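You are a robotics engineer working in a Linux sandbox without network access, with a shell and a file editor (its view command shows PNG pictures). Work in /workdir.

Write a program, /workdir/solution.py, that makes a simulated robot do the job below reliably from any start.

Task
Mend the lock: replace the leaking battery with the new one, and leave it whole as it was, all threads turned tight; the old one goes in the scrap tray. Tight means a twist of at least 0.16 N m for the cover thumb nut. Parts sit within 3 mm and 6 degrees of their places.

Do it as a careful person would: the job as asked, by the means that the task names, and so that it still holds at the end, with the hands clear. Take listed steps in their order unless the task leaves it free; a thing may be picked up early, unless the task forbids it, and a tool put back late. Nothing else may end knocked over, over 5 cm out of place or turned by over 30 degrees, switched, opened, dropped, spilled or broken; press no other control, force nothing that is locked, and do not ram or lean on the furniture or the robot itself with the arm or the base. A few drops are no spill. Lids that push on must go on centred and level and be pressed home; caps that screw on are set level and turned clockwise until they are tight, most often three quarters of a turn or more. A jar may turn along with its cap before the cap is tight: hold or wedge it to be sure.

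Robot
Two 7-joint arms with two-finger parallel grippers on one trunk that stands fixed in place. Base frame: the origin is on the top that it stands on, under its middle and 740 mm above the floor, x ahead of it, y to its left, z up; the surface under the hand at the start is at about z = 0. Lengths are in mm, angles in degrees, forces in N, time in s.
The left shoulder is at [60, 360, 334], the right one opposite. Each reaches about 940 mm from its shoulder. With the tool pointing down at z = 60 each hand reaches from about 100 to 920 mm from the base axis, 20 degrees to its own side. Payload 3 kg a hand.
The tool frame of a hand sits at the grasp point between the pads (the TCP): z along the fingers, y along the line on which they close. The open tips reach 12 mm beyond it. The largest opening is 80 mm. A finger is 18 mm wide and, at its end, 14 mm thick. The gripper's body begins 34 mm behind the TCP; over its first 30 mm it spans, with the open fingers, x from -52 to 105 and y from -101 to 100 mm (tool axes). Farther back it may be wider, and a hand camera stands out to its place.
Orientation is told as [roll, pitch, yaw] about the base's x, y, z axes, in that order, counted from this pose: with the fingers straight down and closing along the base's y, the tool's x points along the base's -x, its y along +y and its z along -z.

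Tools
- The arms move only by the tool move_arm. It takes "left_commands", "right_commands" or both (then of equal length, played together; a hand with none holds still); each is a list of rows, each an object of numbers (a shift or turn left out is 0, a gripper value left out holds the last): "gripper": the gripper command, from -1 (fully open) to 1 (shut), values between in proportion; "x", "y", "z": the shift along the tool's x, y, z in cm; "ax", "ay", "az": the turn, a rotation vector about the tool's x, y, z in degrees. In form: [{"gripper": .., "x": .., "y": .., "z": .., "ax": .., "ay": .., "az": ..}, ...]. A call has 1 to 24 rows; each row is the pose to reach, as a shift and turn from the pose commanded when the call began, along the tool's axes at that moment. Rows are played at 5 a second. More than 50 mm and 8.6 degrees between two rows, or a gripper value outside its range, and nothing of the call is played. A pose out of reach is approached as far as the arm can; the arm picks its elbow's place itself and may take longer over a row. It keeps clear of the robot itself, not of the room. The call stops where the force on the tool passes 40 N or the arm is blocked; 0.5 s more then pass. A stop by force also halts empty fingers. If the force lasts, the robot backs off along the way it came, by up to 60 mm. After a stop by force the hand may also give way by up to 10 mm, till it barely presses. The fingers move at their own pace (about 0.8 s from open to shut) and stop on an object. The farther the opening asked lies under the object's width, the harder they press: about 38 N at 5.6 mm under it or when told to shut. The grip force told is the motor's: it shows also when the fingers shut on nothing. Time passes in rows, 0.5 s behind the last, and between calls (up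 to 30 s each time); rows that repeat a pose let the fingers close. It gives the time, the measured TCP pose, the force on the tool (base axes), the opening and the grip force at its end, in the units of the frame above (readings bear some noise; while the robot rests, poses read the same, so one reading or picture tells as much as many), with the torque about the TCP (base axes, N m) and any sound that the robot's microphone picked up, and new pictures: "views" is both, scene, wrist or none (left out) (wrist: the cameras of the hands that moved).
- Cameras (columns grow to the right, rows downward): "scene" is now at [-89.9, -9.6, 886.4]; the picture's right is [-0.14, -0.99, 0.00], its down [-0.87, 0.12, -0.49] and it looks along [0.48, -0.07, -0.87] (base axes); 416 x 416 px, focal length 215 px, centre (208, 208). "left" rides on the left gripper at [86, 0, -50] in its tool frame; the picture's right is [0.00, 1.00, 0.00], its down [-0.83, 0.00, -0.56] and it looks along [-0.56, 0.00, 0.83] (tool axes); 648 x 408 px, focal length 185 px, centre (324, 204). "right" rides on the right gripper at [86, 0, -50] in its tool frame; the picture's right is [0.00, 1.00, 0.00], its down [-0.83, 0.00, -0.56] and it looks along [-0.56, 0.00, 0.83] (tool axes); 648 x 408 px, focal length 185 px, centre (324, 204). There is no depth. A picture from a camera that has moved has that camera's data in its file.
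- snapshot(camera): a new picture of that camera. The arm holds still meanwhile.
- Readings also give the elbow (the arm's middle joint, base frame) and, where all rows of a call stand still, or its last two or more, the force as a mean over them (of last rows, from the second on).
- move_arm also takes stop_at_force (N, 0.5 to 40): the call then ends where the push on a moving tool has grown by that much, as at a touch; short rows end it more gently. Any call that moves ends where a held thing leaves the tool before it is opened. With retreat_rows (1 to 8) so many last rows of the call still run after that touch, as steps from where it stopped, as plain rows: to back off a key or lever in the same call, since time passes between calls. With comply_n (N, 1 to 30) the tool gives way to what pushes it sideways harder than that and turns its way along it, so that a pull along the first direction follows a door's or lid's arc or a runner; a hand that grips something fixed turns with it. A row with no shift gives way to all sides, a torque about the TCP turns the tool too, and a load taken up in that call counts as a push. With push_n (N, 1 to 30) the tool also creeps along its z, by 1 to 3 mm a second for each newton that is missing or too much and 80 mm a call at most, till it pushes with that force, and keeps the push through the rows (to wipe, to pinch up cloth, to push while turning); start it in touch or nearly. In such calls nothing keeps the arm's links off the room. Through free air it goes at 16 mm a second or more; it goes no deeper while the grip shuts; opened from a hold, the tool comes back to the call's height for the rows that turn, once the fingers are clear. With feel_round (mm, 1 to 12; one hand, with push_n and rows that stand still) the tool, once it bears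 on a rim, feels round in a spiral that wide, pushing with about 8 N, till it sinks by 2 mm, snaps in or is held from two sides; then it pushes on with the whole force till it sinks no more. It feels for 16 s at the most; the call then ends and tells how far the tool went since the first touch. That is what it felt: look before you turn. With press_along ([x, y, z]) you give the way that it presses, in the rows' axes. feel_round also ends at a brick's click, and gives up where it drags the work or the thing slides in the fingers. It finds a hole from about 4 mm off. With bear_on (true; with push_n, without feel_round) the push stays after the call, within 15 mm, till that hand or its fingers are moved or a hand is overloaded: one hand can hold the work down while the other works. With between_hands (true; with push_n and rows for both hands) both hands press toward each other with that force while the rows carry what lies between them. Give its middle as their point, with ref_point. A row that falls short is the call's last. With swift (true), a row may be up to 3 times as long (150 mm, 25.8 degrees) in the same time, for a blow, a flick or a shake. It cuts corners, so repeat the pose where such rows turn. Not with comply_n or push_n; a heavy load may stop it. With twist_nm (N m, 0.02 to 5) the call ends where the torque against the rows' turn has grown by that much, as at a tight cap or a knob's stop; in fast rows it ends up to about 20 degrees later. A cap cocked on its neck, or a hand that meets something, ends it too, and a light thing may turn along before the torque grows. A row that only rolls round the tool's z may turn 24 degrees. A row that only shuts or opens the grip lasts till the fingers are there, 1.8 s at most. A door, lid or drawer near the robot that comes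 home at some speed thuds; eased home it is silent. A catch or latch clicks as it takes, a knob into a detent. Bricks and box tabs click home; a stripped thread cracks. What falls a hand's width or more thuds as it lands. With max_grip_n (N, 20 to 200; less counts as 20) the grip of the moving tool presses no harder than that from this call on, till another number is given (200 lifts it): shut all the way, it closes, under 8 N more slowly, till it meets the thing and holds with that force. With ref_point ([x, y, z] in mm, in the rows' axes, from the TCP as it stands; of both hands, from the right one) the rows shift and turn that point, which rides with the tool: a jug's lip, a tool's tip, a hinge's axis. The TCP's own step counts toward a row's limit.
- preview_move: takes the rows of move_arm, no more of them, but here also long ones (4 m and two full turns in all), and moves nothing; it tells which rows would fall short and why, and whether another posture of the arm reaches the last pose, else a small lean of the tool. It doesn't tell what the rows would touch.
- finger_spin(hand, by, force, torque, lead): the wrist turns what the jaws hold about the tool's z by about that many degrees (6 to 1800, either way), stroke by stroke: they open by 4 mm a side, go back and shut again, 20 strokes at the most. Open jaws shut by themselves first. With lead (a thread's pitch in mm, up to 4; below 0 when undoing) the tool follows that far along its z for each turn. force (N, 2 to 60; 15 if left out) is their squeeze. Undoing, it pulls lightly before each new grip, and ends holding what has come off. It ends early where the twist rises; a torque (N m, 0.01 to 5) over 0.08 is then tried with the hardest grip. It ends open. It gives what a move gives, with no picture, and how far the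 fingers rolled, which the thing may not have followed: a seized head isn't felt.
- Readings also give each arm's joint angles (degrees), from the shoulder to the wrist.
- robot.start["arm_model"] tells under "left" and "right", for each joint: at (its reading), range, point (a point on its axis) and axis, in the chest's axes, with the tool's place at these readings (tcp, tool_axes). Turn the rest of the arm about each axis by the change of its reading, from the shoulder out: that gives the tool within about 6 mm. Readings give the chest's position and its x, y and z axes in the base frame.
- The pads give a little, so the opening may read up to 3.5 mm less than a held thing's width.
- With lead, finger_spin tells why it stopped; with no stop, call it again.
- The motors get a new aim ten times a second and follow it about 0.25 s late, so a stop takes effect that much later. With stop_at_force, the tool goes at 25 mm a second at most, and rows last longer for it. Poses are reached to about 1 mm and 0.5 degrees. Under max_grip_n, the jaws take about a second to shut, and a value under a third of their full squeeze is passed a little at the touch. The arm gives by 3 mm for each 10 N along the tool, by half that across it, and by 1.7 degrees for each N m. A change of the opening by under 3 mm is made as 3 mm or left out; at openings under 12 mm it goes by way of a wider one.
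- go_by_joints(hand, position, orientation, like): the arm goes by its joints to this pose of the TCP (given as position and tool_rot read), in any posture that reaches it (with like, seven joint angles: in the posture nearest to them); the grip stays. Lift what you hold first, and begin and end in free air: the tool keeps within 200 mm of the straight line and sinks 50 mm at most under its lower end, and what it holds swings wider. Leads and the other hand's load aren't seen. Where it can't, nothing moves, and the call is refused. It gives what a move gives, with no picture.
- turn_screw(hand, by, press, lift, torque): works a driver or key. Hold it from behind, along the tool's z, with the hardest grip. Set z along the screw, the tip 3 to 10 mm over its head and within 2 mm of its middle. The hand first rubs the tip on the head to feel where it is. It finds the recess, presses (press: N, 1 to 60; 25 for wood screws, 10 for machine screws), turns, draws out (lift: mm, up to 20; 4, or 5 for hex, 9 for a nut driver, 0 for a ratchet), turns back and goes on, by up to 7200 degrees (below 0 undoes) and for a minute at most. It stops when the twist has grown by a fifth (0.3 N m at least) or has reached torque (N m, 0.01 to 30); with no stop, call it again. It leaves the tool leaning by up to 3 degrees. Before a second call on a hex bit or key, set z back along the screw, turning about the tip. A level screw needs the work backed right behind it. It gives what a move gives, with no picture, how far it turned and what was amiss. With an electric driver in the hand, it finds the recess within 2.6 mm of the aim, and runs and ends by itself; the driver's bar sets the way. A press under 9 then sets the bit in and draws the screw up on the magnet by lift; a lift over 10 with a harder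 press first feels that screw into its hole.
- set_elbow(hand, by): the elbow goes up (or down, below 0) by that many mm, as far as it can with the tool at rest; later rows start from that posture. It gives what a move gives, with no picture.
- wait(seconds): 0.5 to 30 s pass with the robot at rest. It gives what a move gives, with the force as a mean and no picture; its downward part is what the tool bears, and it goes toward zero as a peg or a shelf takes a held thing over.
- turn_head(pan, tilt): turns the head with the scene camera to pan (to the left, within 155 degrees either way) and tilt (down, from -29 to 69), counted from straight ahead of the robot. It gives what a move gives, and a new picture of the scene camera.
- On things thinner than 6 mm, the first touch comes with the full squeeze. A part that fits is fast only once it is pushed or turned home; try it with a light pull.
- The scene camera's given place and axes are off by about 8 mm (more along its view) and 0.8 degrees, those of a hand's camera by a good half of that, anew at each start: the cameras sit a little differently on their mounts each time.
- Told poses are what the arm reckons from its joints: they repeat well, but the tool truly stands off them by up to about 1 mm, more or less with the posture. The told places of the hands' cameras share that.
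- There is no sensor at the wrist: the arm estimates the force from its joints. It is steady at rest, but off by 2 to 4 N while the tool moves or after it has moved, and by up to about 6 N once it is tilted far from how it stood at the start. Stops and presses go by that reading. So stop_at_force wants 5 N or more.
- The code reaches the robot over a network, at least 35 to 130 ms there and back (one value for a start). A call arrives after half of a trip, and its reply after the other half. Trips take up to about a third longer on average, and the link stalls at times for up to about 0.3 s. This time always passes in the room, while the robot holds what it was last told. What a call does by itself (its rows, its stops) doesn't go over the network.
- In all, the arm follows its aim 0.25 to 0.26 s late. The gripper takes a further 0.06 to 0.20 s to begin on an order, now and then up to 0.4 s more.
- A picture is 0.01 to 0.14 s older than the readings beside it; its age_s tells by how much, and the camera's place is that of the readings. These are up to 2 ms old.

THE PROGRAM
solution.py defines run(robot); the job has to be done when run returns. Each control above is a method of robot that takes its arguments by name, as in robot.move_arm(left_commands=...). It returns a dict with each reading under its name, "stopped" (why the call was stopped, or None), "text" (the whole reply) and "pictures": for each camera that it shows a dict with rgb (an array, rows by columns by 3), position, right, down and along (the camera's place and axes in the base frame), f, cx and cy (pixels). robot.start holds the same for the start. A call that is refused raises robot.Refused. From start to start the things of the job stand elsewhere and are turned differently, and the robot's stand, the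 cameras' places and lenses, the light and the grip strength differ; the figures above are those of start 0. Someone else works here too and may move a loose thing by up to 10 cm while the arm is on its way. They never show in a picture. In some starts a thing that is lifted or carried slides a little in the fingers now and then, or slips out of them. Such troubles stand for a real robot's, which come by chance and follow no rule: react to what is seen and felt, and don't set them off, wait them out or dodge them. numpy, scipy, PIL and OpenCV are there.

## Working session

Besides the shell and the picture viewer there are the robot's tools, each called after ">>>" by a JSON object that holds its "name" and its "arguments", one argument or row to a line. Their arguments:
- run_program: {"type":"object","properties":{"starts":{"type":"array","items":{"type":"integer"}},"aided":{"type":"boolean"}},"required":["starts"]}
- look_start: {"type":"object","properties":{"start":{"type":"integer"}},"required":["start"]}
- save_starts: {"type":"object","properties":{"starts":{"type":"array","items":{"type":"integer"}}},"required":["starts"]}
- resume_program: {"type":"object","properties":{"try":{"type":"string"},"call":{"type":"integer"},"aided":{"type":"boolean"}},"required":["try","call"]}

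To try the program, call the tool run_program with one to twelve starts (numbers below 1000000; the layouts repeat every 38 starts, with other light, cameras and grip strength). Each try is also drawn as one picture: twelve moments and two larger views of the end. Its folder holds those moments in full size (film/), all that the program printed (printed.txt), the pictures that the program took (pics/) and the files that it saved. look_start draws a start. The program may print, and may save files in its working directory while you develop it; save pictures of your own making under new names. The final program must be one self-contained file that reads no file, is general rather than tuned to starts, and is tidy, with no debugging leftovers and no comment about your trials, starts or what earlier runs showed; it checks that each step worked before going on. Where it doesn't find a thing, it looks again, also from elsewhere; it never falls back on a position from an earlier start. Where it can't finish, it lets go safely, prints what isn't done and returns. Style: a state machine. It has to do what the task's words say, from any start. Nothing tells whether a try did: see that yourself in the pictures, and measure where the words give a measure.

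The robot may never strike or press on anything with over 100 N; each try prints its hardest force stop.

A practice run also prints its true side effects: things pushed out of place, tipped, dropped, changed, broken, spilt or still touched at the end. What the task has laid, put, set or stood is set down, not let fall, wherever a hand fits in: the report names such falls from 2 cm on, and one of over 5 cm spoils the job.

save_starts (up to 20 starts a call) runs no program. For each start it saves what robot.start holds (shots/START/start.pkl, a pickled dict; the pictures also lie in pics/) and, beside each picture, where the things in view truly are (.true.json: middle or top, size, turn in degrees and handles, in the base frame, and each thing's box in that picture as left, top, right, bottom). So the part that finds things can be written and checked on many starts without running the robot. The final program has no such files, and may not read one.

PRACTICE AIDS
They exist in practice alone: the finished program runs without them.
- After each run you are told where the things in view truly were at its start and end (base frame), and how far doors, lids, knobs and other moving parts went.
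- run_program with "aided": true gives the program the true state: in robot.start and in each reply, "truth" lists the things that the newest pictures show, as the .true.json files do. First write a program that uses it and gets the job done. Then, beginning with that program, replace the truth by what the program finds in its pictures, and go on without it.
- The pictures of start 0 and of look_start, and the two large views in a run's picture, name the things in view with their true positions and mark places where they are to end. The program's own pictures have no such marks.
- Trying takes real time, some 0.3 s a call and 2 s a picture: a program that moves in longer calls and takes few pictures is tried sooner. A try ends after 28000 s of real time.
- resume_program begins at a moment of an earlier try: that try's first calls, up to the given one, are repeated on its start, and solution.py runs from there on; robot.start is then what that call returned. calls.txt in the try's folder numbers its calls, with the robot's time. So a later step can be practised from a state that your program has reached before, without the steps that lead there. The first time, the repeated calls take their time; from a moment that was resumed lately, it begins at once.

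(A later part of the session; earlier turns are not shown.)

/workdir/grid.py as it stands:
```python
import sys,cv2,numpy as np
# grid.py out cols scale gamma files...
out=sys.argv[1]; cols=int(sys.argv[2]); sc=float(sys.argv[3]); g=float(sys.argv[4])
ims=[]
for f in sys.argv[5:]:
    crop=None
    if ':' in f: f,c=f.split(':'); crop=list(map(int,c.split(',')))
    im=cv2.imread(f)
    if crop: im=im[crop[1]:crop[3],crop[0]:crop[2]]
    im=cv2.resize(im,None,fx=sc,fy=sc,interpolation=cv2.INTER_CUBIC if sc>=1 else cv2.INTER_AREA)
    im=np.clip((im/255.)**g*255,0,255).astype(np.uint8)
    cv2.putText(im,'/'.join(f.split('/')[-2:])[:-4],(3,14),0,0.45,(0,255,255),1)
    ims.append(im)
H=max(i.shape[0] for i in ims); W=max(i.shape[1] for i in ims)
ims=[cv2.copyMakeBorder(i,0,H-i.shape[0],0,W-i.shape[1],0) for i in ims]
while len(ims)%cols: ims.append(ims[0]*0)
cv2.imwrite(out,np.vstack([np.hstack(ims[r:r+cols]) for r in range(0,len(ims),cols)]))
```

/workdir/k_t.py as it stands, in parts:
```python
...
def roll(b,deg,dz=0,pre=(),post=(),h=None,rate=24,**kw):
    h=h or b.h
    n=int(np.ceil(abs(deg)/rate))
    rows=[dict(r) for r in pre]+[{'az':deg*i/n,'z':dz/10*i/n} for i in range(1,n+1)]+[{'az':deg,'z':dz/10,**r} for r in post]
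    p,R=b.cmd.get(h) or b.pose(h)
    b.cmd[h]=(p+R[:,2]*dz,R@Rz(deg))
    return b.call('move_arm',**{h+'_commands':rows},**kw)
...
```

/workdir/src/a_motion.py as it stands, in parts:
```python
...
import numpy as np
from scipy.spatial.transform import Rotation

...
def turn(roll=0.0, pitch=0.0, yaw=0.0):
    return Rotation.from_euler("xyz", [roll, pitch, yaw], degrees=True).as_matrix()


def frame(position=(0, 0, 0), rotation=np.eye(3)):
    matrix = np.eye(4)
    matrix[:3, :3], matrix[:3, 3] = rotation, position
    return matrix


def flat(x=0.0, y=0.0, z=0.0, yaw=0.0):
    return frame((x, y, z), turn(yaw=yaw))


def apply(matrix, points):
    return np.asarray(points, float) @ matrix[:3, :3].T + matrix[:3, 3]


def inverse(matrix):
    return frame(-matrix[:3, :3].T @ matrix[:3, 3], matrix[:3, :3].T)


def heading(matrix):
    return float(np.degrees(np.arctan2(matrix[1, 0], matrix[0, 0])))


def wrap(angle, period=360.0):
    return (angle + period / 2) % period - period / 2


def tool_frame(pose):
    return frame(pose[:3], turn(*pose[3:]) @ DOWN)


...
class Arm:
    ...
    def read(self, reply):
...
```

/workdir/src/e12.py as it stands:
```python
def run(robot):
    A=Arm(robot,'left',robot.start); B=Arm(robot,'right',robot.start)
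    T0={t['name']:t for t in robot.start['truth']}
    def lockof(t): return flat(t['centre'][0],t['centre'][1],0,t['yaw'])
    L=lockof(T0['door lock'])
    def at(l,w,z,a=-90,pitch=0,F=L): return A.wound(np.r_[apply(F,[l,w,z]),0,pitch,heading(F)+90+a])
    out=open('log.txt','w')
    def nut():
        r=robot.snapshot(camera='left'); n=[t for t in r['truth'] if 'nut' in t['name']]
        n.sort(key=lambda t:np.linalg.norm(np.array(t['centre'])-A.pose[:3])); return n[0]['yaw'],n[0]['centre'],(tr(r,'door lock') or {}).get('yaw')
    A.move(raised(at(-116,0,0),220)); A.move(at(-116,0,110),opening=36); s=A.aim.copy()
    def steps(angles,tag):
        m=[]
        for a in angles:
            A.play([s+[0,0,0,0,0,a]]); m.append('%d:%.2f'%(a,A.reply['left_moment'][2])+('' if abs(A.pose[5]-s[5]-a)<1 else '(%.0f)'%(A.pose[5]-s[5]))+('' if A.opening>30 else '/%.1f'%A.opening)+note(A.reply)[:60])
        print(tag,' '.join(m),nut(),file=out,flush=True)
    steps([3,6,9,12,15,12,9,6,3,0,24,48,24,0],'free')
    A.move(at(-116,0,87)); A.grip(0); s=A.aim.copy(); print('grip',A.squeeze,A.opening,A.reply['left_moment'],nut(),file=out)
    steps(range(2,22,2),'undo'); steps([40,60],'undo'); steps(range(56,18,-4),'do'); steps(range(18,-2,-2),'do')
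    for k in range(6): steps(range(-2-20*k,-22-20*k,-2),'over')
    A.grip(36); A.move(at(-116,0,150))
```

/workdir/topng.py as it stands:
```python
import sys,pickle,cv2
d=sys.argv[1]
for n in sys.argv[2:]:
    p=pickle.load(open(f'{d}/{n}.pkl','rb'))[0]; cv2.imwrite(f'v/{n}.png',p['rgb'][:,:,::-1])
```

```bash
cd /workdir; sed 's/hand would fall short: //; s/the arm would //g' runs/016_start0/log.txt | cut -c1-190
```

```text
nut 7 [ 150. -222.   87.] J7 -42 [40, 40] turn []
nut 12 [ 156. -222.   87.] J7 -44 [40, 40] turn []
nut 13 [ 174. -242.   87.] J7 -55 [40, 40] turn []
nut 16 [ 122. -207.   87.] J7 -28 [40, 40] turn []
nut 19 [ 185. -235.   87.] J7 -57 [50, 50] turn []
nut 25 [ 151. -211.   87.] J7 -40 [50, 40] turn []
nut 26 [ 161. -235.   87.] J7 -48 [40, 40] turn []
nut 24 [ 121. -172.   87.] J7 -24 [60, 60] turn []
nut 8 [ 152. -192.   87.] J7 -38 [60, 60] turn []
nut 5 [ 232. -255.   87.] J7 -74 [70, 70] turn []
nut 10 [ 189. -200.   87.] J7 -52 [80, 70] turn []
batt left 0 (264.0, -368.0, -15.0) r 756 [(0, 180)]
batt left 1 (296.0, -363.0, -56.0) r 761 [(0, 0), (0, 180)]
batt left 2 (263.0, -371.0, 29.0) r 759 [(0, 180)]
batt left 3 (322.0, -431.0, 97.0) r 833 [(15, 0)]
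batt left 4 (267.0, -433.0, 4.0) r 820 left row 1, 2, 3 (row 1: meet the other arm; short by 116.0 mm and 19.0 degrees; no clear posture reaches the last pose from here)
batt left 5 (293.0, -424.0, 111.0) r 818 left row 1, 2, 3 (row 1: the arm is stretched; short by 171.0 mm and 12.0 degrees; no clear posture reaches the last pose from here)
batt left 6 (314.0, -455.0, 155.0) r 854 left row 1, 2, 3 (row 1: meet the other arm; short by 223.0 mm and 29.0 degrees; no clear posture reaches the last pose from here)
batt left 7 (259.0, -384.0, 164.0) r 770 [(0, 0)]
batt left 8 (316.0, -383.0, 167.0) r 786 [(0, 0), (0, 180)]
batt left 9 (258.0, -439.0, -98.0) r 823 [(30, 180)]
batt left 10 (234.0, -412.0, 6.0) r 791 left row 1, 2, 3 (row 1: meet the other arm; short by 126.0 mm and 21.0 degrees; no clear posture reaches the last pose from here; it
batt left 11 (275.0, -409.0, 173.0) r 798 left row 1, 2, 3 (row 1: the arm is stretched; short by 89.0 mm and 16.0 degrees; no clear posture reaches the last pose from here)
batt left 12 (229.0, -364.0, 67.0) r 743 left row 1, 2, 3 (row 1: meet the other arm; short by 99.0 mm and 7.0 degrees; no clear posture reaches the last pose from here)
batt left 13 (303.0, -433.0, -87.0) r 829 [(15, 180)]
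batt left 14 (296.0, -342.0, -134.0) r 741 [(0, 0), (0, 180)]
batt left 15 (241.0, -368.0, 86.0) r 750 left row 1, 2, 3 (row 1: the arm is stretched; short by 101.0 mm and 7.0 degrees; no clear posture reaches the last pose from here)
batt left 16 (242.0, -405.0, 39.0) r 786 [(30, 0)]
batt left 17 (315.0, -344.0, -67.0) r 749 [(0, 0), (0, 180)]
batt left 18 (242.0, -459.0, 151.0) r 839 left row 1, 2, 3 (row 1: the arm is stretched; short by 173.0 mm and 21.0 degrees; no clear posture reaches the last pose from here)
batt left 19 (276.0, -413.0, 47.0) r 803 [(15, 0)]
batt left 20 (273.0, -380.0, -74.0) r 770 left row 2, 3 (row 2: meet the robot's body; short by 21.0 mm and 0.0 degrees; another posture of the arm reaches the last pose)
batt left 21 (312.0, -358.0, -180.0) r 761 [(0, 0), (0, 180)]
batt left 22 (230.0, -317.0, 71.0) r 698 [(30, 0)]
batt left 23 (325.0, -346.0, -145.0) r 754 [(0, 0), (0, 180)]
batt left 24 (251.0, -297.0, -5.0) r 684 [(0, 180)]
batt left 25 (298.0, -386.0, 90.0) r 783 [(0, 0), (0, 180)]
batt left 26 (312.0, -425.0, 160.0) r 824 left row 1, 2, 3 (row 1: meet the other arm; short by 194.0 mm and 28.0 degrees; no clear posture reaches the last pose from here)
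batt left 27 (302.0, -347.0, 44.0) r 747 [(0, 0), (0, 180)]
batt left 28 (261.0, -431.0, 164.0) r 816 left row 1, 2, 3 (row 1: the arm is stretched; short by 125.0 mm and 18.0 degrees; no clear posture reaches the last pose from here)
batt left 29 (287.0, -290.0, 87.0) r 688 [(0, 0), (0, 180)]
batt left 30 (249.0, -414.0, -162.0) r 797 [(30, 180)]
batt left 31 (251.0, -456.0, -31.0) r 838 left row 1, 2, 3 (row 1: meet the other arm; short by 132.0 mm and 30.0 degrees; no clear posture reaches the last pose from here)
batt left 32 (315.0, -356.0, 171.0) r 760 [(0, 0), (0, 180)]
batt left 33 (304.0, -443.0, -174.0) r 839 left row 1, 2, 3 (row 1: meet the other arm; short by 173.0 mm and 34.0 degrees; no clear posture reaches the last pose from here)
batt left 34 (276.0, -367.0, 1.0) r 758 [(0, 0), (0, 180)]
batt left 35 (339.0, -428.0, 79.0) r 836 [(15, 0)]
batt left 36 (246.0, -502.0, -32.0) r 882 left row 1, 2, 3 (row 1: meet the other arm; short by 159.0 mm and 34.0 degrees; no clear posture reaches the last pose from here)
batt left 37 (298.0, -304.0, 88.0) r 705 [(0, 0), (0, 180)]
batt right 0 (264.0, -368.0, -15.0) r 204 [(15, 0)]
batt right 1 (296.0, -363.0, -56.0) r 236 [(15, 0)]
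batt right 2 (263.0, -371.0, 29.0) r 203 [(15, 0)]
batt right 3 (322.0, -431.0, 97.0) r 271 [(0, 0), (0, 180)]
batt right 4 (267.0, -433.0, 4.0) r 219 [(15, 0)]
batt right 5 (293.0, -424.0, 111.0) r 242 [(15, 180)]
batt right 6 (314.0, -455.0, 155.0) r 271 [(0, 180)]
batt right 7 (259.0, -384.0, 164.0) r 200 [(15, 180)]
batt right 8 (316.0, -383.0, 167.0) r 257 [(15, 180)]
batt right 9 (258.0, -439.0, -98.0) r 213 [(30, 0)]
batt right 10 (234.0, -412.0, 6.0) r 182 [(30, 0)]
batt right 11 (275.0, -409.0, 173.0) r 221 [(15, 180)]
batt right 12 (229.0, -364.0, 67.0) r 169 right row 1, 2, 3 (row 1: joint 2, 4 at its end (1 is at the shoulder); short by 73.0 mm and 27.0 degrees; no clear posture reaches the last pose f
batt right 13 (303.0, -433.0, -87.0) r 254 [(15, 0)]
batt right 14 (296.0, -342.0, -134.0) r 237 [(15, 180)]
batt right 15 (241.0, -368.0, 86.0) r 181 right row 2, 3 (row 2: joint 2, 4 at its end (1 is at the shoulder); short by 92.0 mm and 0.0 degrees; no clear posture reaches the last pose from 
batt right 16 (242.0, -405.0, 39.0) r 187 [(30, 0)]
batt right 17 (315.0, -344.0, -67.0) r 256 [(15, 0)]
batt right 18 (242.0, -459.0, 151.0) r 207 [(15, 180)]
batt right 19 (276.0, -413.0, 47.0) r 222 [(30, 0)]
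batt right 20 (273.0, -380.0, -74.0) r 214 [(30, 0)]
batt right 21 (312.0, -358.0, -180.0) r 252 [(15, 180)]
batt right 22 (230.0, -317.0, 71.0) r 175 [(30, 0)]
batt right 23 (325.0, -346.0, -145.0) r 265 [(15, 180)]
batt right 24 (251.0, -297.0, -5.0) r 201 [(15, 0)]
batt right 25 (298.0, -386.0, 90.0) r 239 [(15, 180)]
batt right 26 (312.0, -425.0, 160.0) r 260 [(15, 180)]
batt right 27 (302.0, -347.0, 44.0) r 242 [(15, 0)]
batt right 28 (261.0, -431.0, 164.0) r 213 [(15, 180)]
batt right 29 (287.0, -290.0, 87.0) r 238 [(15, 0)]
batt right 30 (249.0, -414.0, -162.0) r 197 [(30, 180)]
batt right 31 (251.0, -456.0, -31.0) r 214 [(15, 0)]
batt right 32 (315.0, -356.0, 171.0) r 255 [(15, 180)]
batt right 33 (304.0, -443.0, -174.0) r 258 [(15, 180)]
batt right 34 (276.0, -367.0, 1.0) r 216 [(15, 0)]
batt right 35 (339.0, -428.0, 79.0) r 287 [(0, 0), (0, 180)]
batt right 36 (246.0, -502.0, -32.0) r 234 [(15, 0)]
batt right 37 (298.0, -304.0, 88.0) r 244 [(15, 0)]
tray 14 (255.0, 303.0, -100.0) ["right row 3 (row 3: meet the robot's body; short by 88.0 mm and 0.0 degrees; no cle", "right hand would fall short: row 3 (row 3: meet the robot's body; shor
tray 22 (256.0, 293.0, -68.0) ['ok', 'ok']
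tray 2 (268.0, 229.0, -74.0) ['ok', 'ok']
tray 11 (260.0, 208.0, -85.0) ['ok', 'ok']
tray 12 (243.0, 160.0, -120.0) ['ok', 'ok']
tray 28 (237.0, 177.0, -109.0) ['ok', 'ok']
tray 29 (264.0, 210.0, -78.0) ['ok', 'ok']
tray 32 (249.0, 151.0, -98.0) ['ok', 'ok']
tray 1 (298.0, 197.0, -62.0) ['ok', 'ok']
tray 17 (297.0, 187.0, -96.0) ['ok', 'ok']
```

```bash
cd /workdir; python3 topng.py runs/012_start14 k0 k1 d0 c0 bat0 bat1; for n in k0 k1 d0 c0 bat0 bat1; do mv v/$n.png v/A$n.png; done; python3 topng.py runs/012_start13 k1 dlost;  python3 topng.py runs/014_start0 n00 n01 n02 n03;  python3 grid.py v/a.png 3 1.0 0.6 v/A{k0,k1,d0,c0,bat0,bat1}.png v/{dlost,n00,n02}.png
```

```text
(no output)
```

View /workdir/v/a.png

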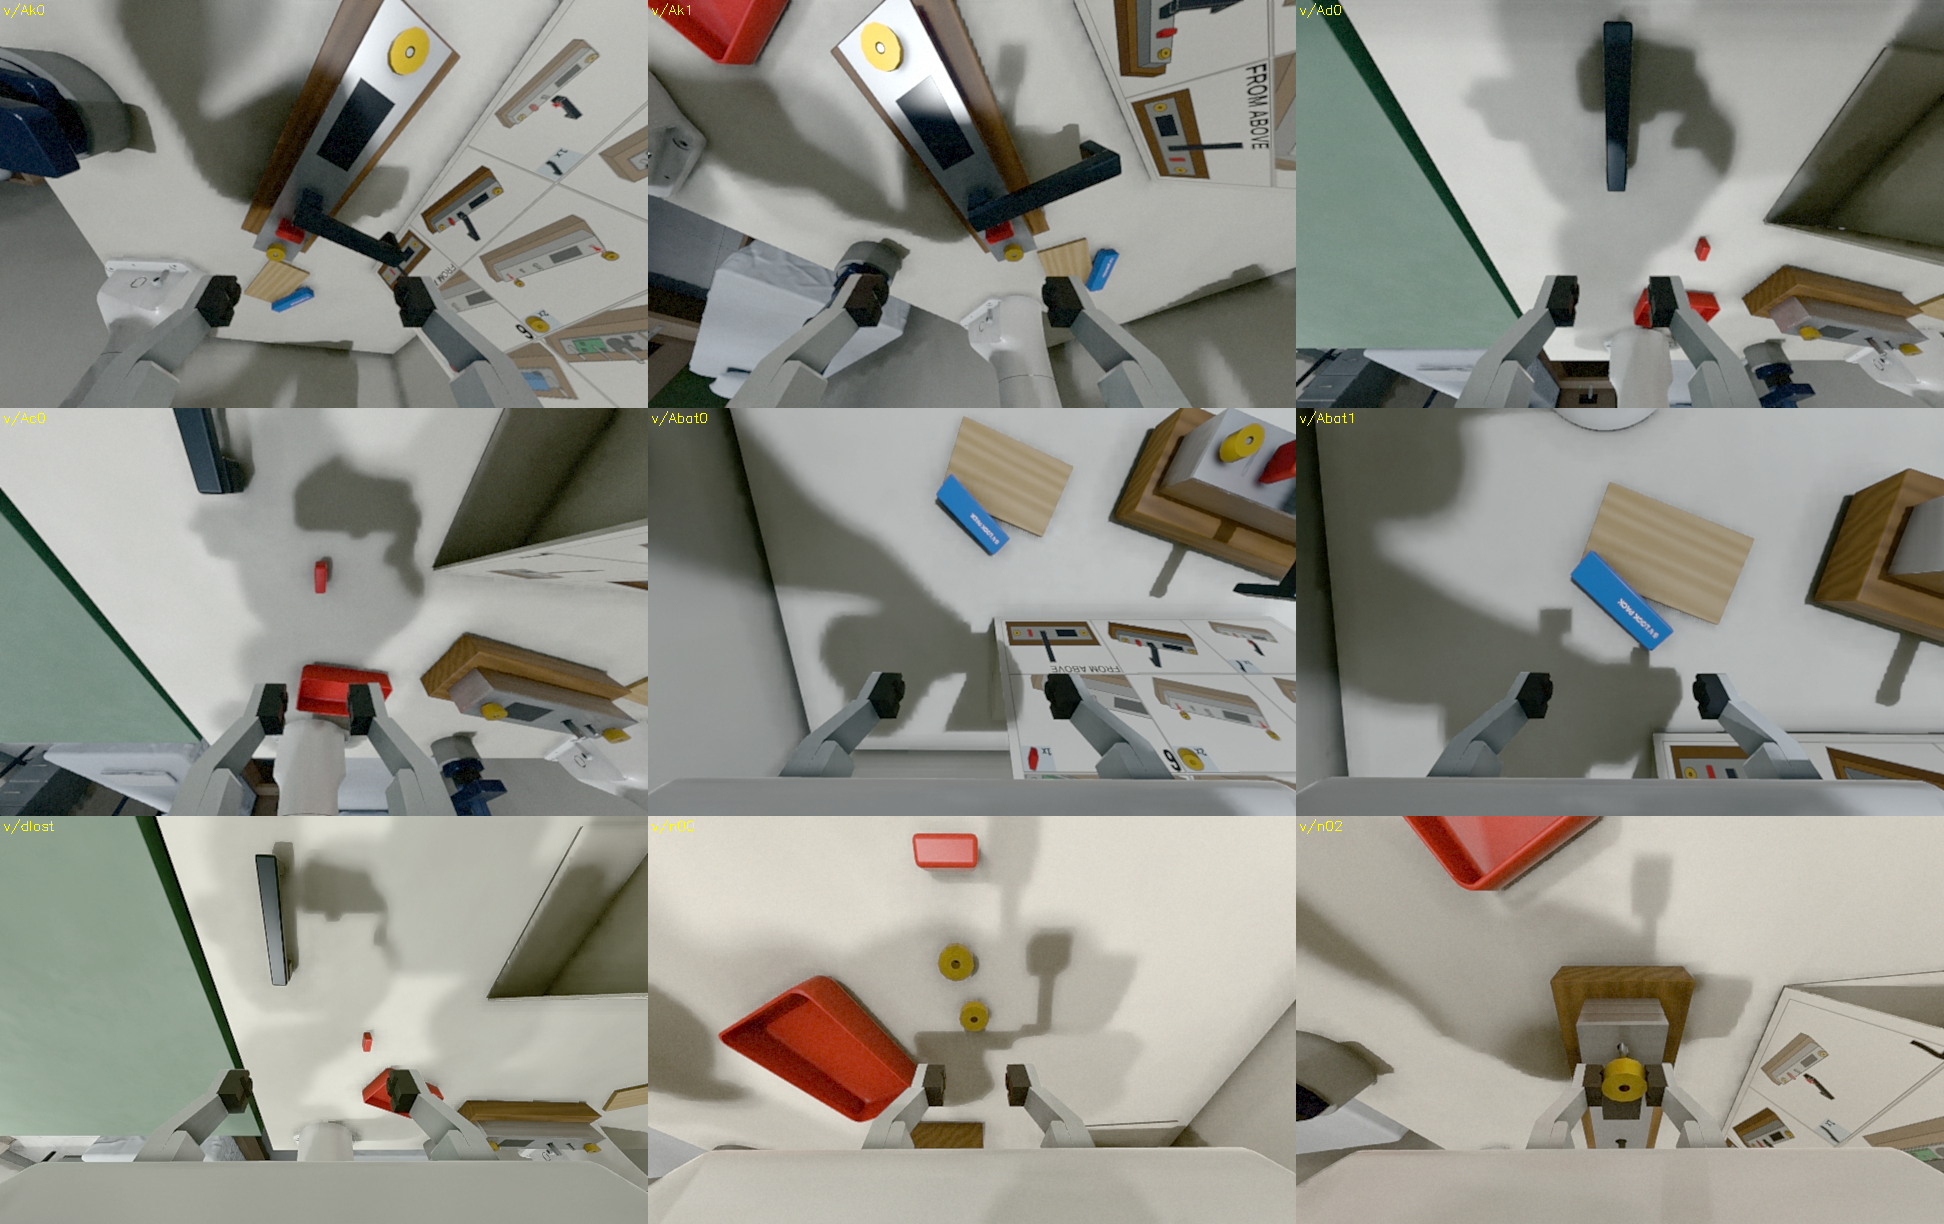

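```bash
cd /workdir; cat > src/b_shapes.py <<'E'


def rectangle(length, width, x=0.0, y=0.0):
    return np.array([[1, 1], [-1, 1], [-1, -1], [1, -1]]) * [length / 2, width / 2] + [x, y]


def circle(radius, x=0.0, sides=16):
    angles = 2 * np.pi * np.arange(sides) / sides
    return np.c_[x + radius * np.cos(angles), radius * np.sin(angles)]


class Shape:
    """Upright convex prisms (outline, foot, top) with points and face normals along their edges."""

    def __init__(self, *prisms):
        self.corners, self.boxes, samples = [], [], []
        for outline, foot, top in prisms:
            low, high = (np.c_[outline, np.full(len(outline), z)] for z in (foot, top))
            self.corners.append(np.r_[low, high])
            self.boxes.append((low.min(0), high.max(0)))
            along = np.roll(low, -1, 0) - low
            out = np.cross(along, UP) / np.linalg.norm(along, axis=1)[:, None]
            for i in range(len(outline)):
                edges = [(high[i], along[i], UP, out[i] if top > foot else -UP, out[i])]
                if top > foot:
                    edges += [(low[i], along[i], -UP, out[i], out[i] - UP),
                              (low[i], high[i] - low[i], out[i], out[i - 1], out[i] + out[i - 1])]
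                for start, way, face, other, outward in edges:
                    length = np.linalg.norm(way)
                    count = int(np.clip(length / 2.0, 2, 50))
                    samples += [(start + way * (k + 1) / (count + 1), way / length, face, other, outward)
                                for k in range(count)]
        self.points, self.tangents, self.faces, self.others, self.outward = np.array(samples).transpose(1, 0, 2)
        self.low = np.min([box[0] for box in self.boxes], 0)
        self.high = np.max([box[1] for box in self.boxes], 0)
        self.middle = (self.low + self.high) / 2

    def hides(self, pose, eye, points, shrink=0.4):
        """Tells for each point whether this shape stands between it and the eye."""
        back = inverse(pose)
        eye = apply(back, eye)
        rays = apply(back, points) - eye + 1e-9
        hidden = np.zeros(len(points), bool)
        for low, high in self.boxes:
            if (high - low).min() > 2 * shrink:
                first, second = (low + shrink - eye) / rays, (high - shrink - eye) / rays
                enter, leave = np.minimum(first, second).max(1), np.maximum(first, second).min(1)
                hidden |= (enter < leave) & (enter < 0.995) & (leave > 0)
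        return hidden


def box(length, width, foot, top, x=0.0, y=0.0):
    return rectangle(length, width, x, y), foot, top
E
sed -i 's/^DOWN = .*/&\nUP = np.array([0.0, 0.0, 1.0])/' src/a_motion.py
cat > src/c_vision.py <<'E'


def ramp(values, zero, one):
    return np.clip((values - zero) / (one - zero), 0.0, 1.0)


def twist(six):
    return frame(six[:3], Rotation.from_rotvec(six[3:], degrees=True).as_matrix())


class View:
    """One picture, balanced so that the lit table is white."""

    def __init__(self, picture, mount=np.eye(4), blinds=()):
        axes = np.array([picture[name] for name in ("right", "down", "along")], float).T
        self.told = frame(picture["position"], Rotation.from_matrix(axes).as_matrix())
        self.camera = self.told @ mount
        self.blinds = list(blinds)
        self.focal, self.centre = picture["f"], np.array([picture["cx"], picture["cy"]]) - 0.5
        rgb = cv2.GaussianBlur(np.asarray(picture["rgb"], np.float32), (0, 0), 0.6)
        self.size = np.array(rgb.shape[1::-1])
        pixels = rgb[:rgb.shape[0] * 2 // 3:3, ::3].reshape(-1, 3)
        pale = pixels[pixels.min(1) > 0.7 * pixels.max(1)]
        light = pale.sum(1)
        low, high = np.percentile(light, [60, 90])
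        self.rgb = rgb / np.median(pale[(light >= low) & (light <= high)], 0).astype(np.float32)
        self.hue, self.saturation, self.value = cv2.split(cv2.cvtColor(self.rgb + 0.02, cv2.COLOR_RGB2HSV))
        self.masks = {}

    def mask(self, colour):
        """How well each pixel fits a named colour, from 0 to 1."""
        if colour not in self.masks:
            hue, spread, saturation, value = COLOURS[colour]
            fit = ramp(self.saturation, *saturation) * ramp(self.value, *value)
            self.masks[colour] = fit * ramp(np.abs(wrap(self.hue - hue)), spread + 5, spread)
        return self.masks[colour]

    def project(self, points, camera=None):
        local = apply(inverse(self.camera if camera is None else camera), points)
        return local[..., :2] / np.maximum(local[..., 2:], 1.0) * self.focal + self.centre

    def ground(self, pixels, z):
        """Where the rays through these pixels meet the level z."""
        flat_rays = (np.asarray(pixels, float) - self.centre) / self.focal
        rays = np.concatenate([flat_rays, np.ones_like(flat_rays[..., :1])], -1) @ self.camera[:3, :3].T
        return self.camera[:3, 3] + rays * (z - self.camera[2, 3]) / np.minimum(rays[..., 2:], -1e-3)

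    def shows(self, points, margin=3):
        pixels = self.project(points)
        seen = ((pixels > margin) & (pixels < self.size - 1 - margin)).all(1)
        seen &= apply(inverse(self.camera), points)[:, 2] > 15
        for shape, pose in self.blinds:
            seen &= ~shape.hides(pose, self.camera[:3, 3], points)
        return seen

    def outline(self, shape, pose):
        """The visible outline: its points on the shape, their pixels and outward normals."""
        eye = self.camera[:3, 3]
        sight = apply(inverse(pose), eye) - shape.points
        rim = ((sight * shape.faces).sum(1) > 0) != ((sight * shape.others).sum(1) > 0)
        points = apply(pose, shape.points)
        rim &= self.shows(points) & ~shape.hides(pose, eye, points)
        local = shape.points[rim]
        pixels = self.project(points[rim])
        along = self.project(apply(pose, local + 0.1 * shape.tangents[rim])) - pixels
        normals = along[:, ::-1] * [1, -1] / (np.linalg.norm(along, axis=1)[:, None] + 1e-9)
        inner = self.project(apply(pose, local - 0.1 * shape.outward[rim])) - pixels
        return local, pixels, normals * -np.sign((normals * inner).sum(1))[:, None]

    def edges(self, shape, pose, colour, reach):
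        """Seeks the outline within reach pixels: the colour's border or, with no colour, any edge."""
        local, pixels, normals = self.outline(shape, pose)
        if not len(local):
            return local, pixels, normals
        steps = np.arange(-reach - 2, reach + 2.01, 0.5)
        image = self.mask(colour) if colour else self.rgb
        profile = 0
        for side in (-1, 0, 1):
            centres = pixels + side * normals[:, ::-1] * [1, -1]
            spots = (centres[:, None] + normals[:, None] * steps[:, None]).astype(np.float32)
            profile = profile + cv2.remap(image, spots, None, cv2.INTER_LINEAR, borderMode=cv2.BORDER_REPLICATE) / 3
        if colour:
            strength = (profile[:, :-6] + profile[:, 2:-4] - profile[:, 4:-2] - profile[:, 6:]) / 2
        else:
            change = profile[:, 2:-4] - profile[:, 4:-2]
            grey = change.mean(2, keepdims=True)
            strength = 8 * np.linalg.norm(3 * (change - grey) + grey, axis=2) / np.sqrt(3)
        steps = steps[3:-3]
        best = np.argmax((strength * np.exp(-0.5 * (steps / reach) ** 2))[:, 1:-1], 1) + 1
        before, peak, after = (strength[np.arange(len(best)), best + k] for k in (-1, 0, 1))
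        bend = np.minimum(before - 2 * peak + after, -1e-6)
        shift = steps[best] + np.clip(0.25 * (before - after) / bend, -0.5, 0.5)
        good = peak > 0.2
        return local[good], (pixels + normals * shift[:, None])[good], normals[good]


def fit(views, passes, pose, doubt, axes=None, mount_doubt=np.zeros(6)):
    """Fits a pose, and with mount_doubt the camera's mount, to the outlines seen in the views.

    passes: (reach, [(shape, colour), ...]) for each round. doubt: how far the pose may be off along
    and about the given axes (mm, degrees; 0 holds it). Returns the pose and the change of the mount.
    """
    axes = frame(pose[:3, 3]) if axes is None else axes
    spread = np.r_[doubt, mount_doubt].astype(float)
    cameras, free = [view.camera for view in views], spread > 0

    def unpack(values):
        change = np.zeros(12)
        change[free] = values * spread[free]
        return axes @ twist(change[:6]) @ inverse(axes) @ pose, twist(change[6:])

    def misfit(values, found, scale):
        placed, mount = unpack(values)
        gaps = np.concatenate([((view.project(apply(placed, local), camera @ mount) - pixels) * normals).sum(1)
                               for view, camera, (local, pixels, normals) in found])
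        return np.r_[np.sign(gaps) * scale * np.sqrt(np.log1p((gaps / scale) ** 2)), values]

    values = np.zeros(free.sum())
    for reach, outlines in passes:
        found = [(view, camera, view.edges(shape, unpack(values)[0], colour, reach))
                 for view, camera in zip(views, cameras) for shape, colour in outlines]
        values = least_squares(misfit, values, args=(found, reach / 4), method="lm", max_nfev=200, xtol=1e-3).x
        for view, camera in zip(views, cameras):
            view.camera = camera @ unpack(values)[1]
    return unpack(values)
E
sed -i 's/^from scipy.spatial.transform import Rotation/from scipy.optimize import least_squares\n&/' src/a_motion.py
cat > vlib.py <<'E'
import pickle,glob,time
for f in ('a_motion','b_shapes','c_vision'): exec(open(f'/workdir/src/{f}.py').read())
COLOURS={'wood':(28,14,(0.2,0.45),(0.03,0.08))}
def hand(op):
    pr=[box(70,210,-100,-33)]
    for s in (1,-1): pr+=[box(21,16,-10,13,0,s*(op/2+7)),box(23,26,-22,-6,0,s*(op/2+15)),box(25,42,-35,-20,0,s*(op/2+26))]
    return Shape(*pr)
def load(path,mount=np.eye(4),side='left'):
    p,r,t=pickle.load(open(path,'rb'))
    T=tool_frame(np.r_[r[side+'_position'],r[side+'_tool_rot']])
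    v=View(p,mount,[(hand(r[side+'_opening']),T)]); v.tool=T; v.truth=t or r.get('truth'); v.reply=r
    return v
def tp(v,name,k=0):
    t=[t for t in v.truth if name in t['name']]
    return flat(t[k]['centre'][0],t[k]['centre'][1],t[k]['foot_top_z'][0],t[k]['yaw']) if len(t)>k else None
def draw(v,items,sc=2,crop=None,g=0.7):
    im=cv2.resize(np.clip(v.rgb*0.85,0,1)**g*255,None,fx=sc,fy=sc,interpolation=cv2.INTER_CUBIC); im=np.clip(im,0,255).astype(np.uint8)[:,:,::-1].copy()
    allp=[]
    for sh,po in items:
        l,p,n=v.outline(sh,po); allp.append(p)
        for q in p: cv2.circle(im,tuple(np.round(((q+.5)*sc-.5)*16).astype(int)),8,(0,255,0),-1,cv2.LINE_AA,4)
    if crop:
        p=np.vstack(allp); c=((p.min(0)+p.max(0))/2*sc).astype(int) if len(p) else (v.size*sc//2); im=cv2.getRectSubPix(im,crop,(float(c[0]),float(c[1])))
    return im
def sheet(ims,cols,out='v/a.png'):
    while len(ims)%cols: ims.append(ims[0]*0)
    cv2.imwrite(out,np.vstack([np.hstack(ims[i:i+cols]) for i in range(0,len(ims),cols)]))
E
cat > t.py <<'E'
exec(open('vlib.py').read())
BLOCK=Shape(box(300,110,0,37)); COVER=Shape(box(270,58,37,73)); LEV=Shape(box(24,128,74,116,26,52)); NUTS=Shape((circle(12.3,-116),73,87),(circle(12.3,116),73,87))
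ims=[]
for s in (2,6,7,9,13,14,16,17,20,24,26,36):
    V=[load(f'runs/012_start{s}/k{i}.pkl') for i in range(4)]
    L=tp(V[3],'door lock')
    for v in V: v.blinds+=[(COVER,L),(LEV,L),(NUTS,L)]
    t=time.time()
    P,M=fit(V,[(r,[(BLOCK,'wood')]) for r in (20,12,6,3)]+[(r,[(BLOCK,None)]) for r in (2,1.5)],L,[20,20,0,0,0,5],mount_doubt=[8,8,8,1,1,1])
    D=inverse(L)@P; res=[]
    for v in V:
        l,p,n=v.edges(BLOCK,P,None,2); res.append(((v.project(apply(P,l))-p)*n).sum(1))
    res=np.concatenate(res)
    told=inverse(V[0].tool)@V[0].told
    print(s,np.round(D[:2,3],1),round(heading(D),2),'mount',np.round(M[:3,3],1),np.round(Rotation.from_matrix(M[:3,:3]).as_rotvec(degrees=True),2),'res %.2f %.2f'%(np.median(res),np.median(np.abs(res))),len(res),'told',np.round(told[:3,3],1),np.round(told[:3,2],3),'%.1fs'%(time.time()-t))
    if s==14: ims+=[draw(v,[(BLOCK,P)]+[(v.blinds[0])],1.5) for v in V]
sheet(ims,2)
E
python3 t.py
```

```text
2 [ 0.5 -1. ] -0.37 mount [-7.8 -1.1  0.8] [0.9  0.12 0.26] res 0.06 0.17 521 told [ 85.7  -0.6 -50.3] [-0.562 -0.     0.827] 0.3s
6 [ 2.6 -0.7] 0.2 mount [-1.9  0.5 -4.1] [ 0.43  0.3  -0.02] res 0.08 0.34 512 told [ 85.4   0.2 -50.5] [-0.563 -0.002  0.826] 0.3s
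7 [-0. -1.] 0.08 mount [-1.8 -1.6 -1.7] [-0.2   0.3  -0.38] res 0.05 0.17 497 told [ 86.7   0.2 -50.5] [-0.563 -0.001  0.827] 0.2s
9 [-0.4  0.1] 0.6 mount [0.5 3.5 7.6] [-0.23  0.37  0.18] res 0.04 0.21 497 told [ 86.7   0.1 -50.4] [-0.562  0.     0.827] 0.2s
13 [ 0.8 -0.5] -0.14 mount [-0.4  3.2 -9.5] [-0.4   0.63  0.22] res 0.06 0.30 532 told [ 85.5   0.  -50.7] [-0.563  0.001  0.827] 0.2s
14 [ 0.5 -0.1] -0.1 mount [ 0.1 -2.9  4.2] [-0.09  0.76 -0.31] res 0.06 0.21 488 told [ 85.7   0.3 -49.8] [-0.562 -0.001  0.827] 0.3s
16 [-0.4 -0.8] 0.43 mount [ 0.7  5.4 -4.9] [ 0.13  0.49 -0.29] res 0.03 0.14 534 told [ 86.9   0.5 -50.5] [-0.562  0.001  0.827] 0.2s
17 [-0.1 -1.7] -0.16 mount [ 3.4  0.4 -0.2] [ 0.07  0.18 -0.19] res 0.16 0.38 504 told [ 86.6  -0.3 -50.7] [-0.563 -0.002  0.827] 0.2s
20 [ 0.4 -0.5] -0.08 mount [ 0.1  1.4 -2.1] [0.48 0.44 0.46] res 0.10 0.20 508 told [ 86.    0.9 -49.9] [-0.564 -0.     0.826] 0.3s
24 [-0.3 -1.2] -0.12 mount [ 0.3  1.5 -3. ] [ 0.09  0.44 -0.09] res 0.05 0.19 536 told [ 85.9  -0.9 -50.2] [-0.562 -0.     0.827] 0.2s
26 [-0.3 -1.5] 0.18 mount [-0.9  2.7 -6.2] [0.09 0.09 0.14] res 0.02 0.19 536 told [ 86.1  -0.9 -50.3] [-0.56   0.001  0.828] 0.3s
36 [-1.4 -1. ] -0.82 mount [-2.3  3.1 14.9] [-0.5  -0.15  0.33] res 0.18 0.37 460 told [ 86.4  -0.3 -50.2] [-0.564 -0.     0.826] 0.2s
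```

View /workdir/v/a.png

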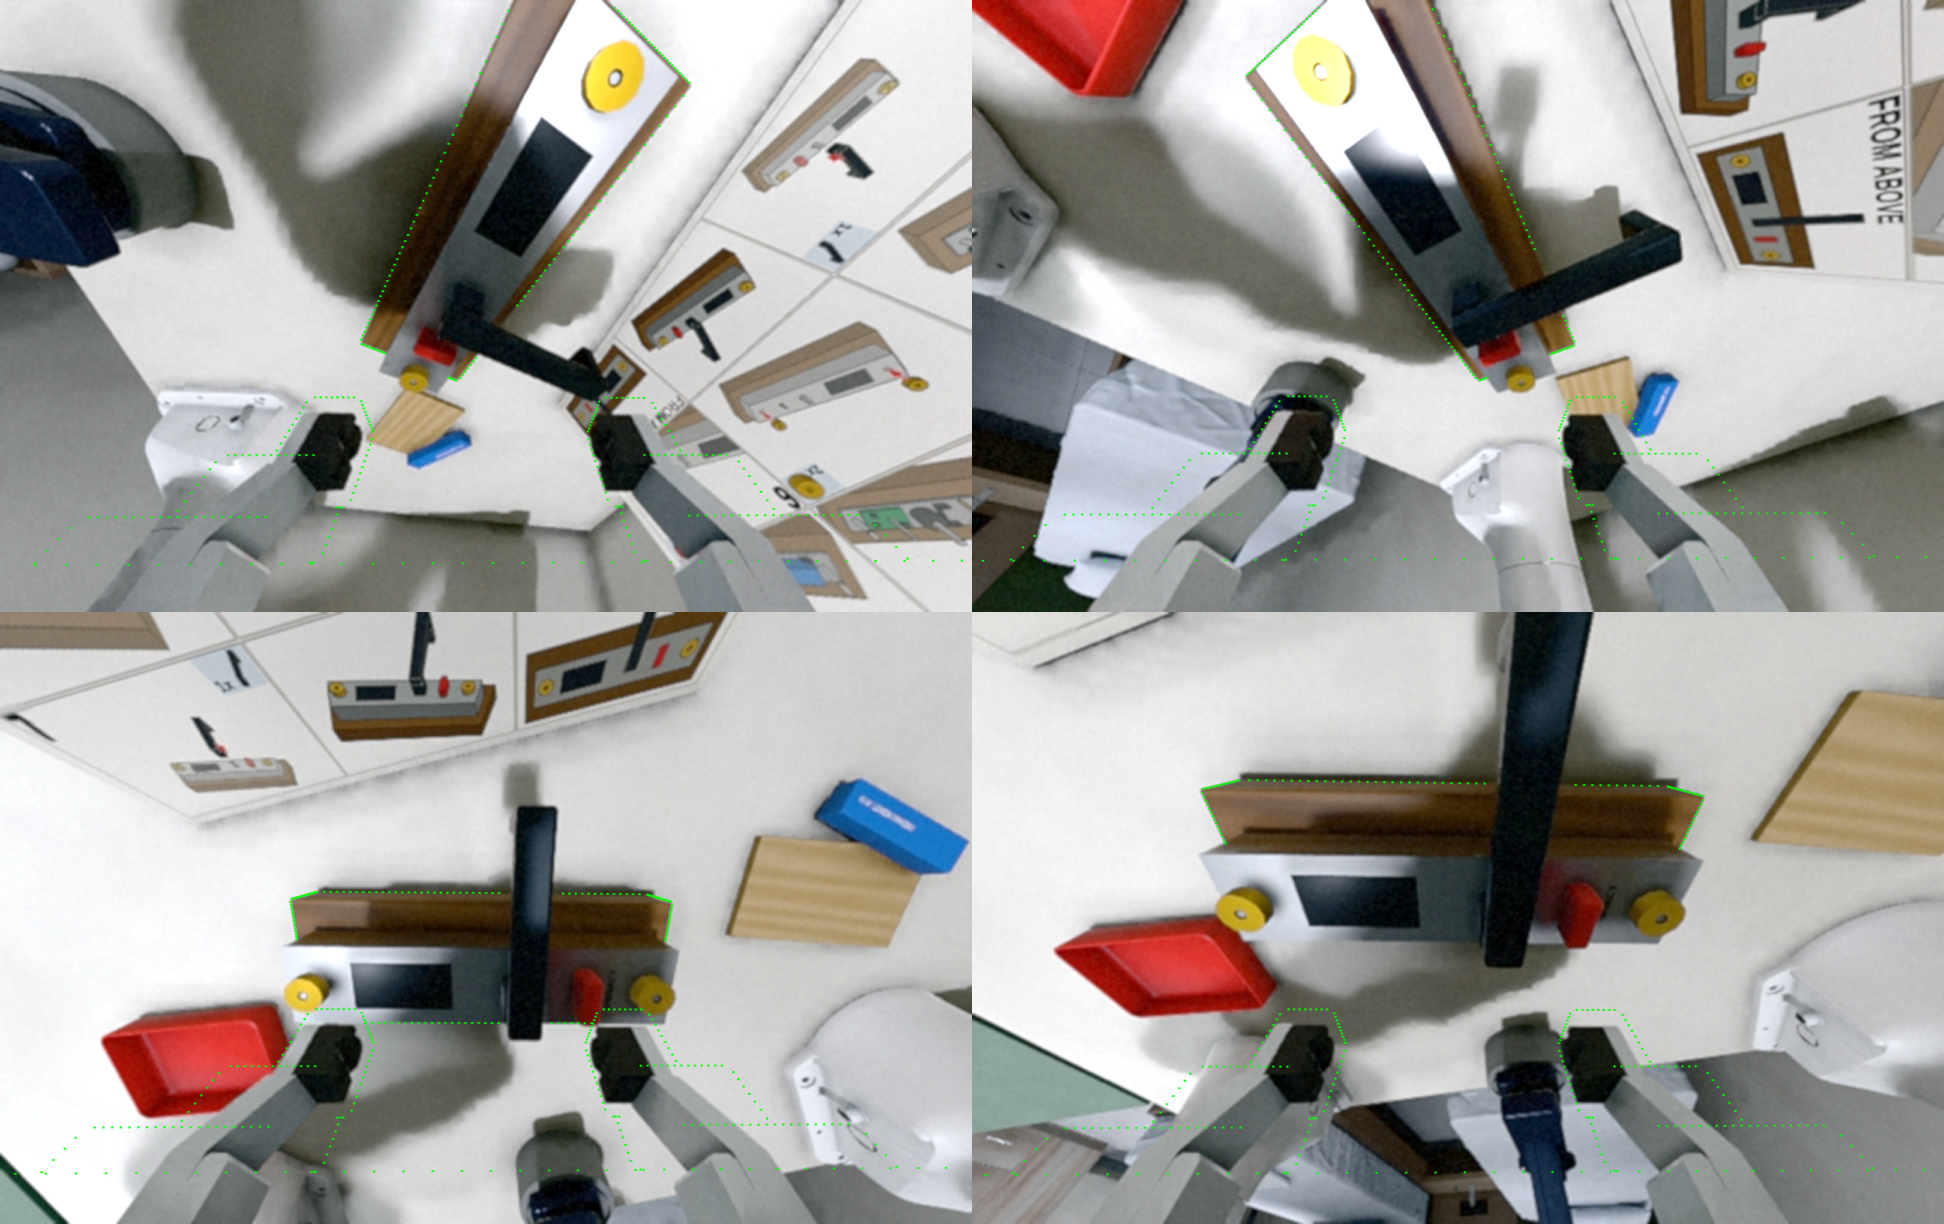

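```bash
cd /workdir; cat >> vlib.py <<'E'
def rect(v,F,xr,yr,s=0.25,grid=10,g=0.6):
    X,Y=np.meshgrid(np.arange(*xr,s),np.arange(yr[1],yr[0],-s))
    px=v.project(apply(F,np.stack([X,Y,0*X],-1))).astype('f')
    im=np.clip(np.clip(cv2.remap(v.rgb,px,None,cv2.INTER_CUBIC)*.85,0,1)**g*255,0,255).astype(np.uint8)[:,:,::-1].copy()
    for gx in range(int(np.ceil(xr[0]/grid))*grid,int(xr[1]),grid):
        for gy in range(int(np.ceil(yr[0]/grid))*grid,int(yr[1]),grid):
            cv2.circle(im,(int((gx-xr[0])/s),int((yr[1]-gy)/s)),1 if gx%50 or gy%50 else 2,(0,255,0) if gx and gy else (255,0,255),-1)
    return im
E
cat > t.py <<'E'
exec(open('vlib.py').read())
BLOCK=Shape(box(300,110,0,37)); COVER=Shape(box(270,58,37,73)); LEV=Shape(box(24,128,74,116,26,52)); NUTS=Shape((circle(12.3,-116),73,87),(circle(12.3,116),73,87))
s=16
V=[load(f'runs/012_start{s}/k{i}.pkl') for i in range(4)]
L=tp(V[3],'door lock')
for v in V: v.blinds+=[(COVER,L),(LEV,L),(NUTS,L)]
P,M=fit(V,[(r,[(BLOCK,'wood')]) for r in (20,12,6,3)]+[(r,[(BLOCK,None)]) for r in (2,1.5)],L,[20,20,0,0,0,5],mount_doubt=[8,8,8,1,1,1])
v=load(f'runs/012_start{s}/b0.pkl',M); v2=load(f'runs/012_start{s}/c0.pkl',M)
ims=[rect(V[0],P@flat(z=73),(-150,150),(-40,40),0.2),rect(v,P@flat(z=73),(-150,150),(-40,40),0.2)]
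side=frame((26,0,0),np.array([[0,1,0],[0,0,1],[1,0,0.]]).T)
ims+=[np.hstack([rect(V[k],P@flat(x=-9)@side,(-25,125),(60,130),0.2,g=0.4) for k in (0,1)])]
top=frame((26,0,116),turn(yaw=90))
ims+=[np.hstack([rect(V[k],P@top,(-25,125),(-25,25),0.2,g=0.5) for k in (2,3)])]
cv2.imwrite('v/a.png',np.vstack(ims))
E
python3 t.py
```

```text
(no output)
```

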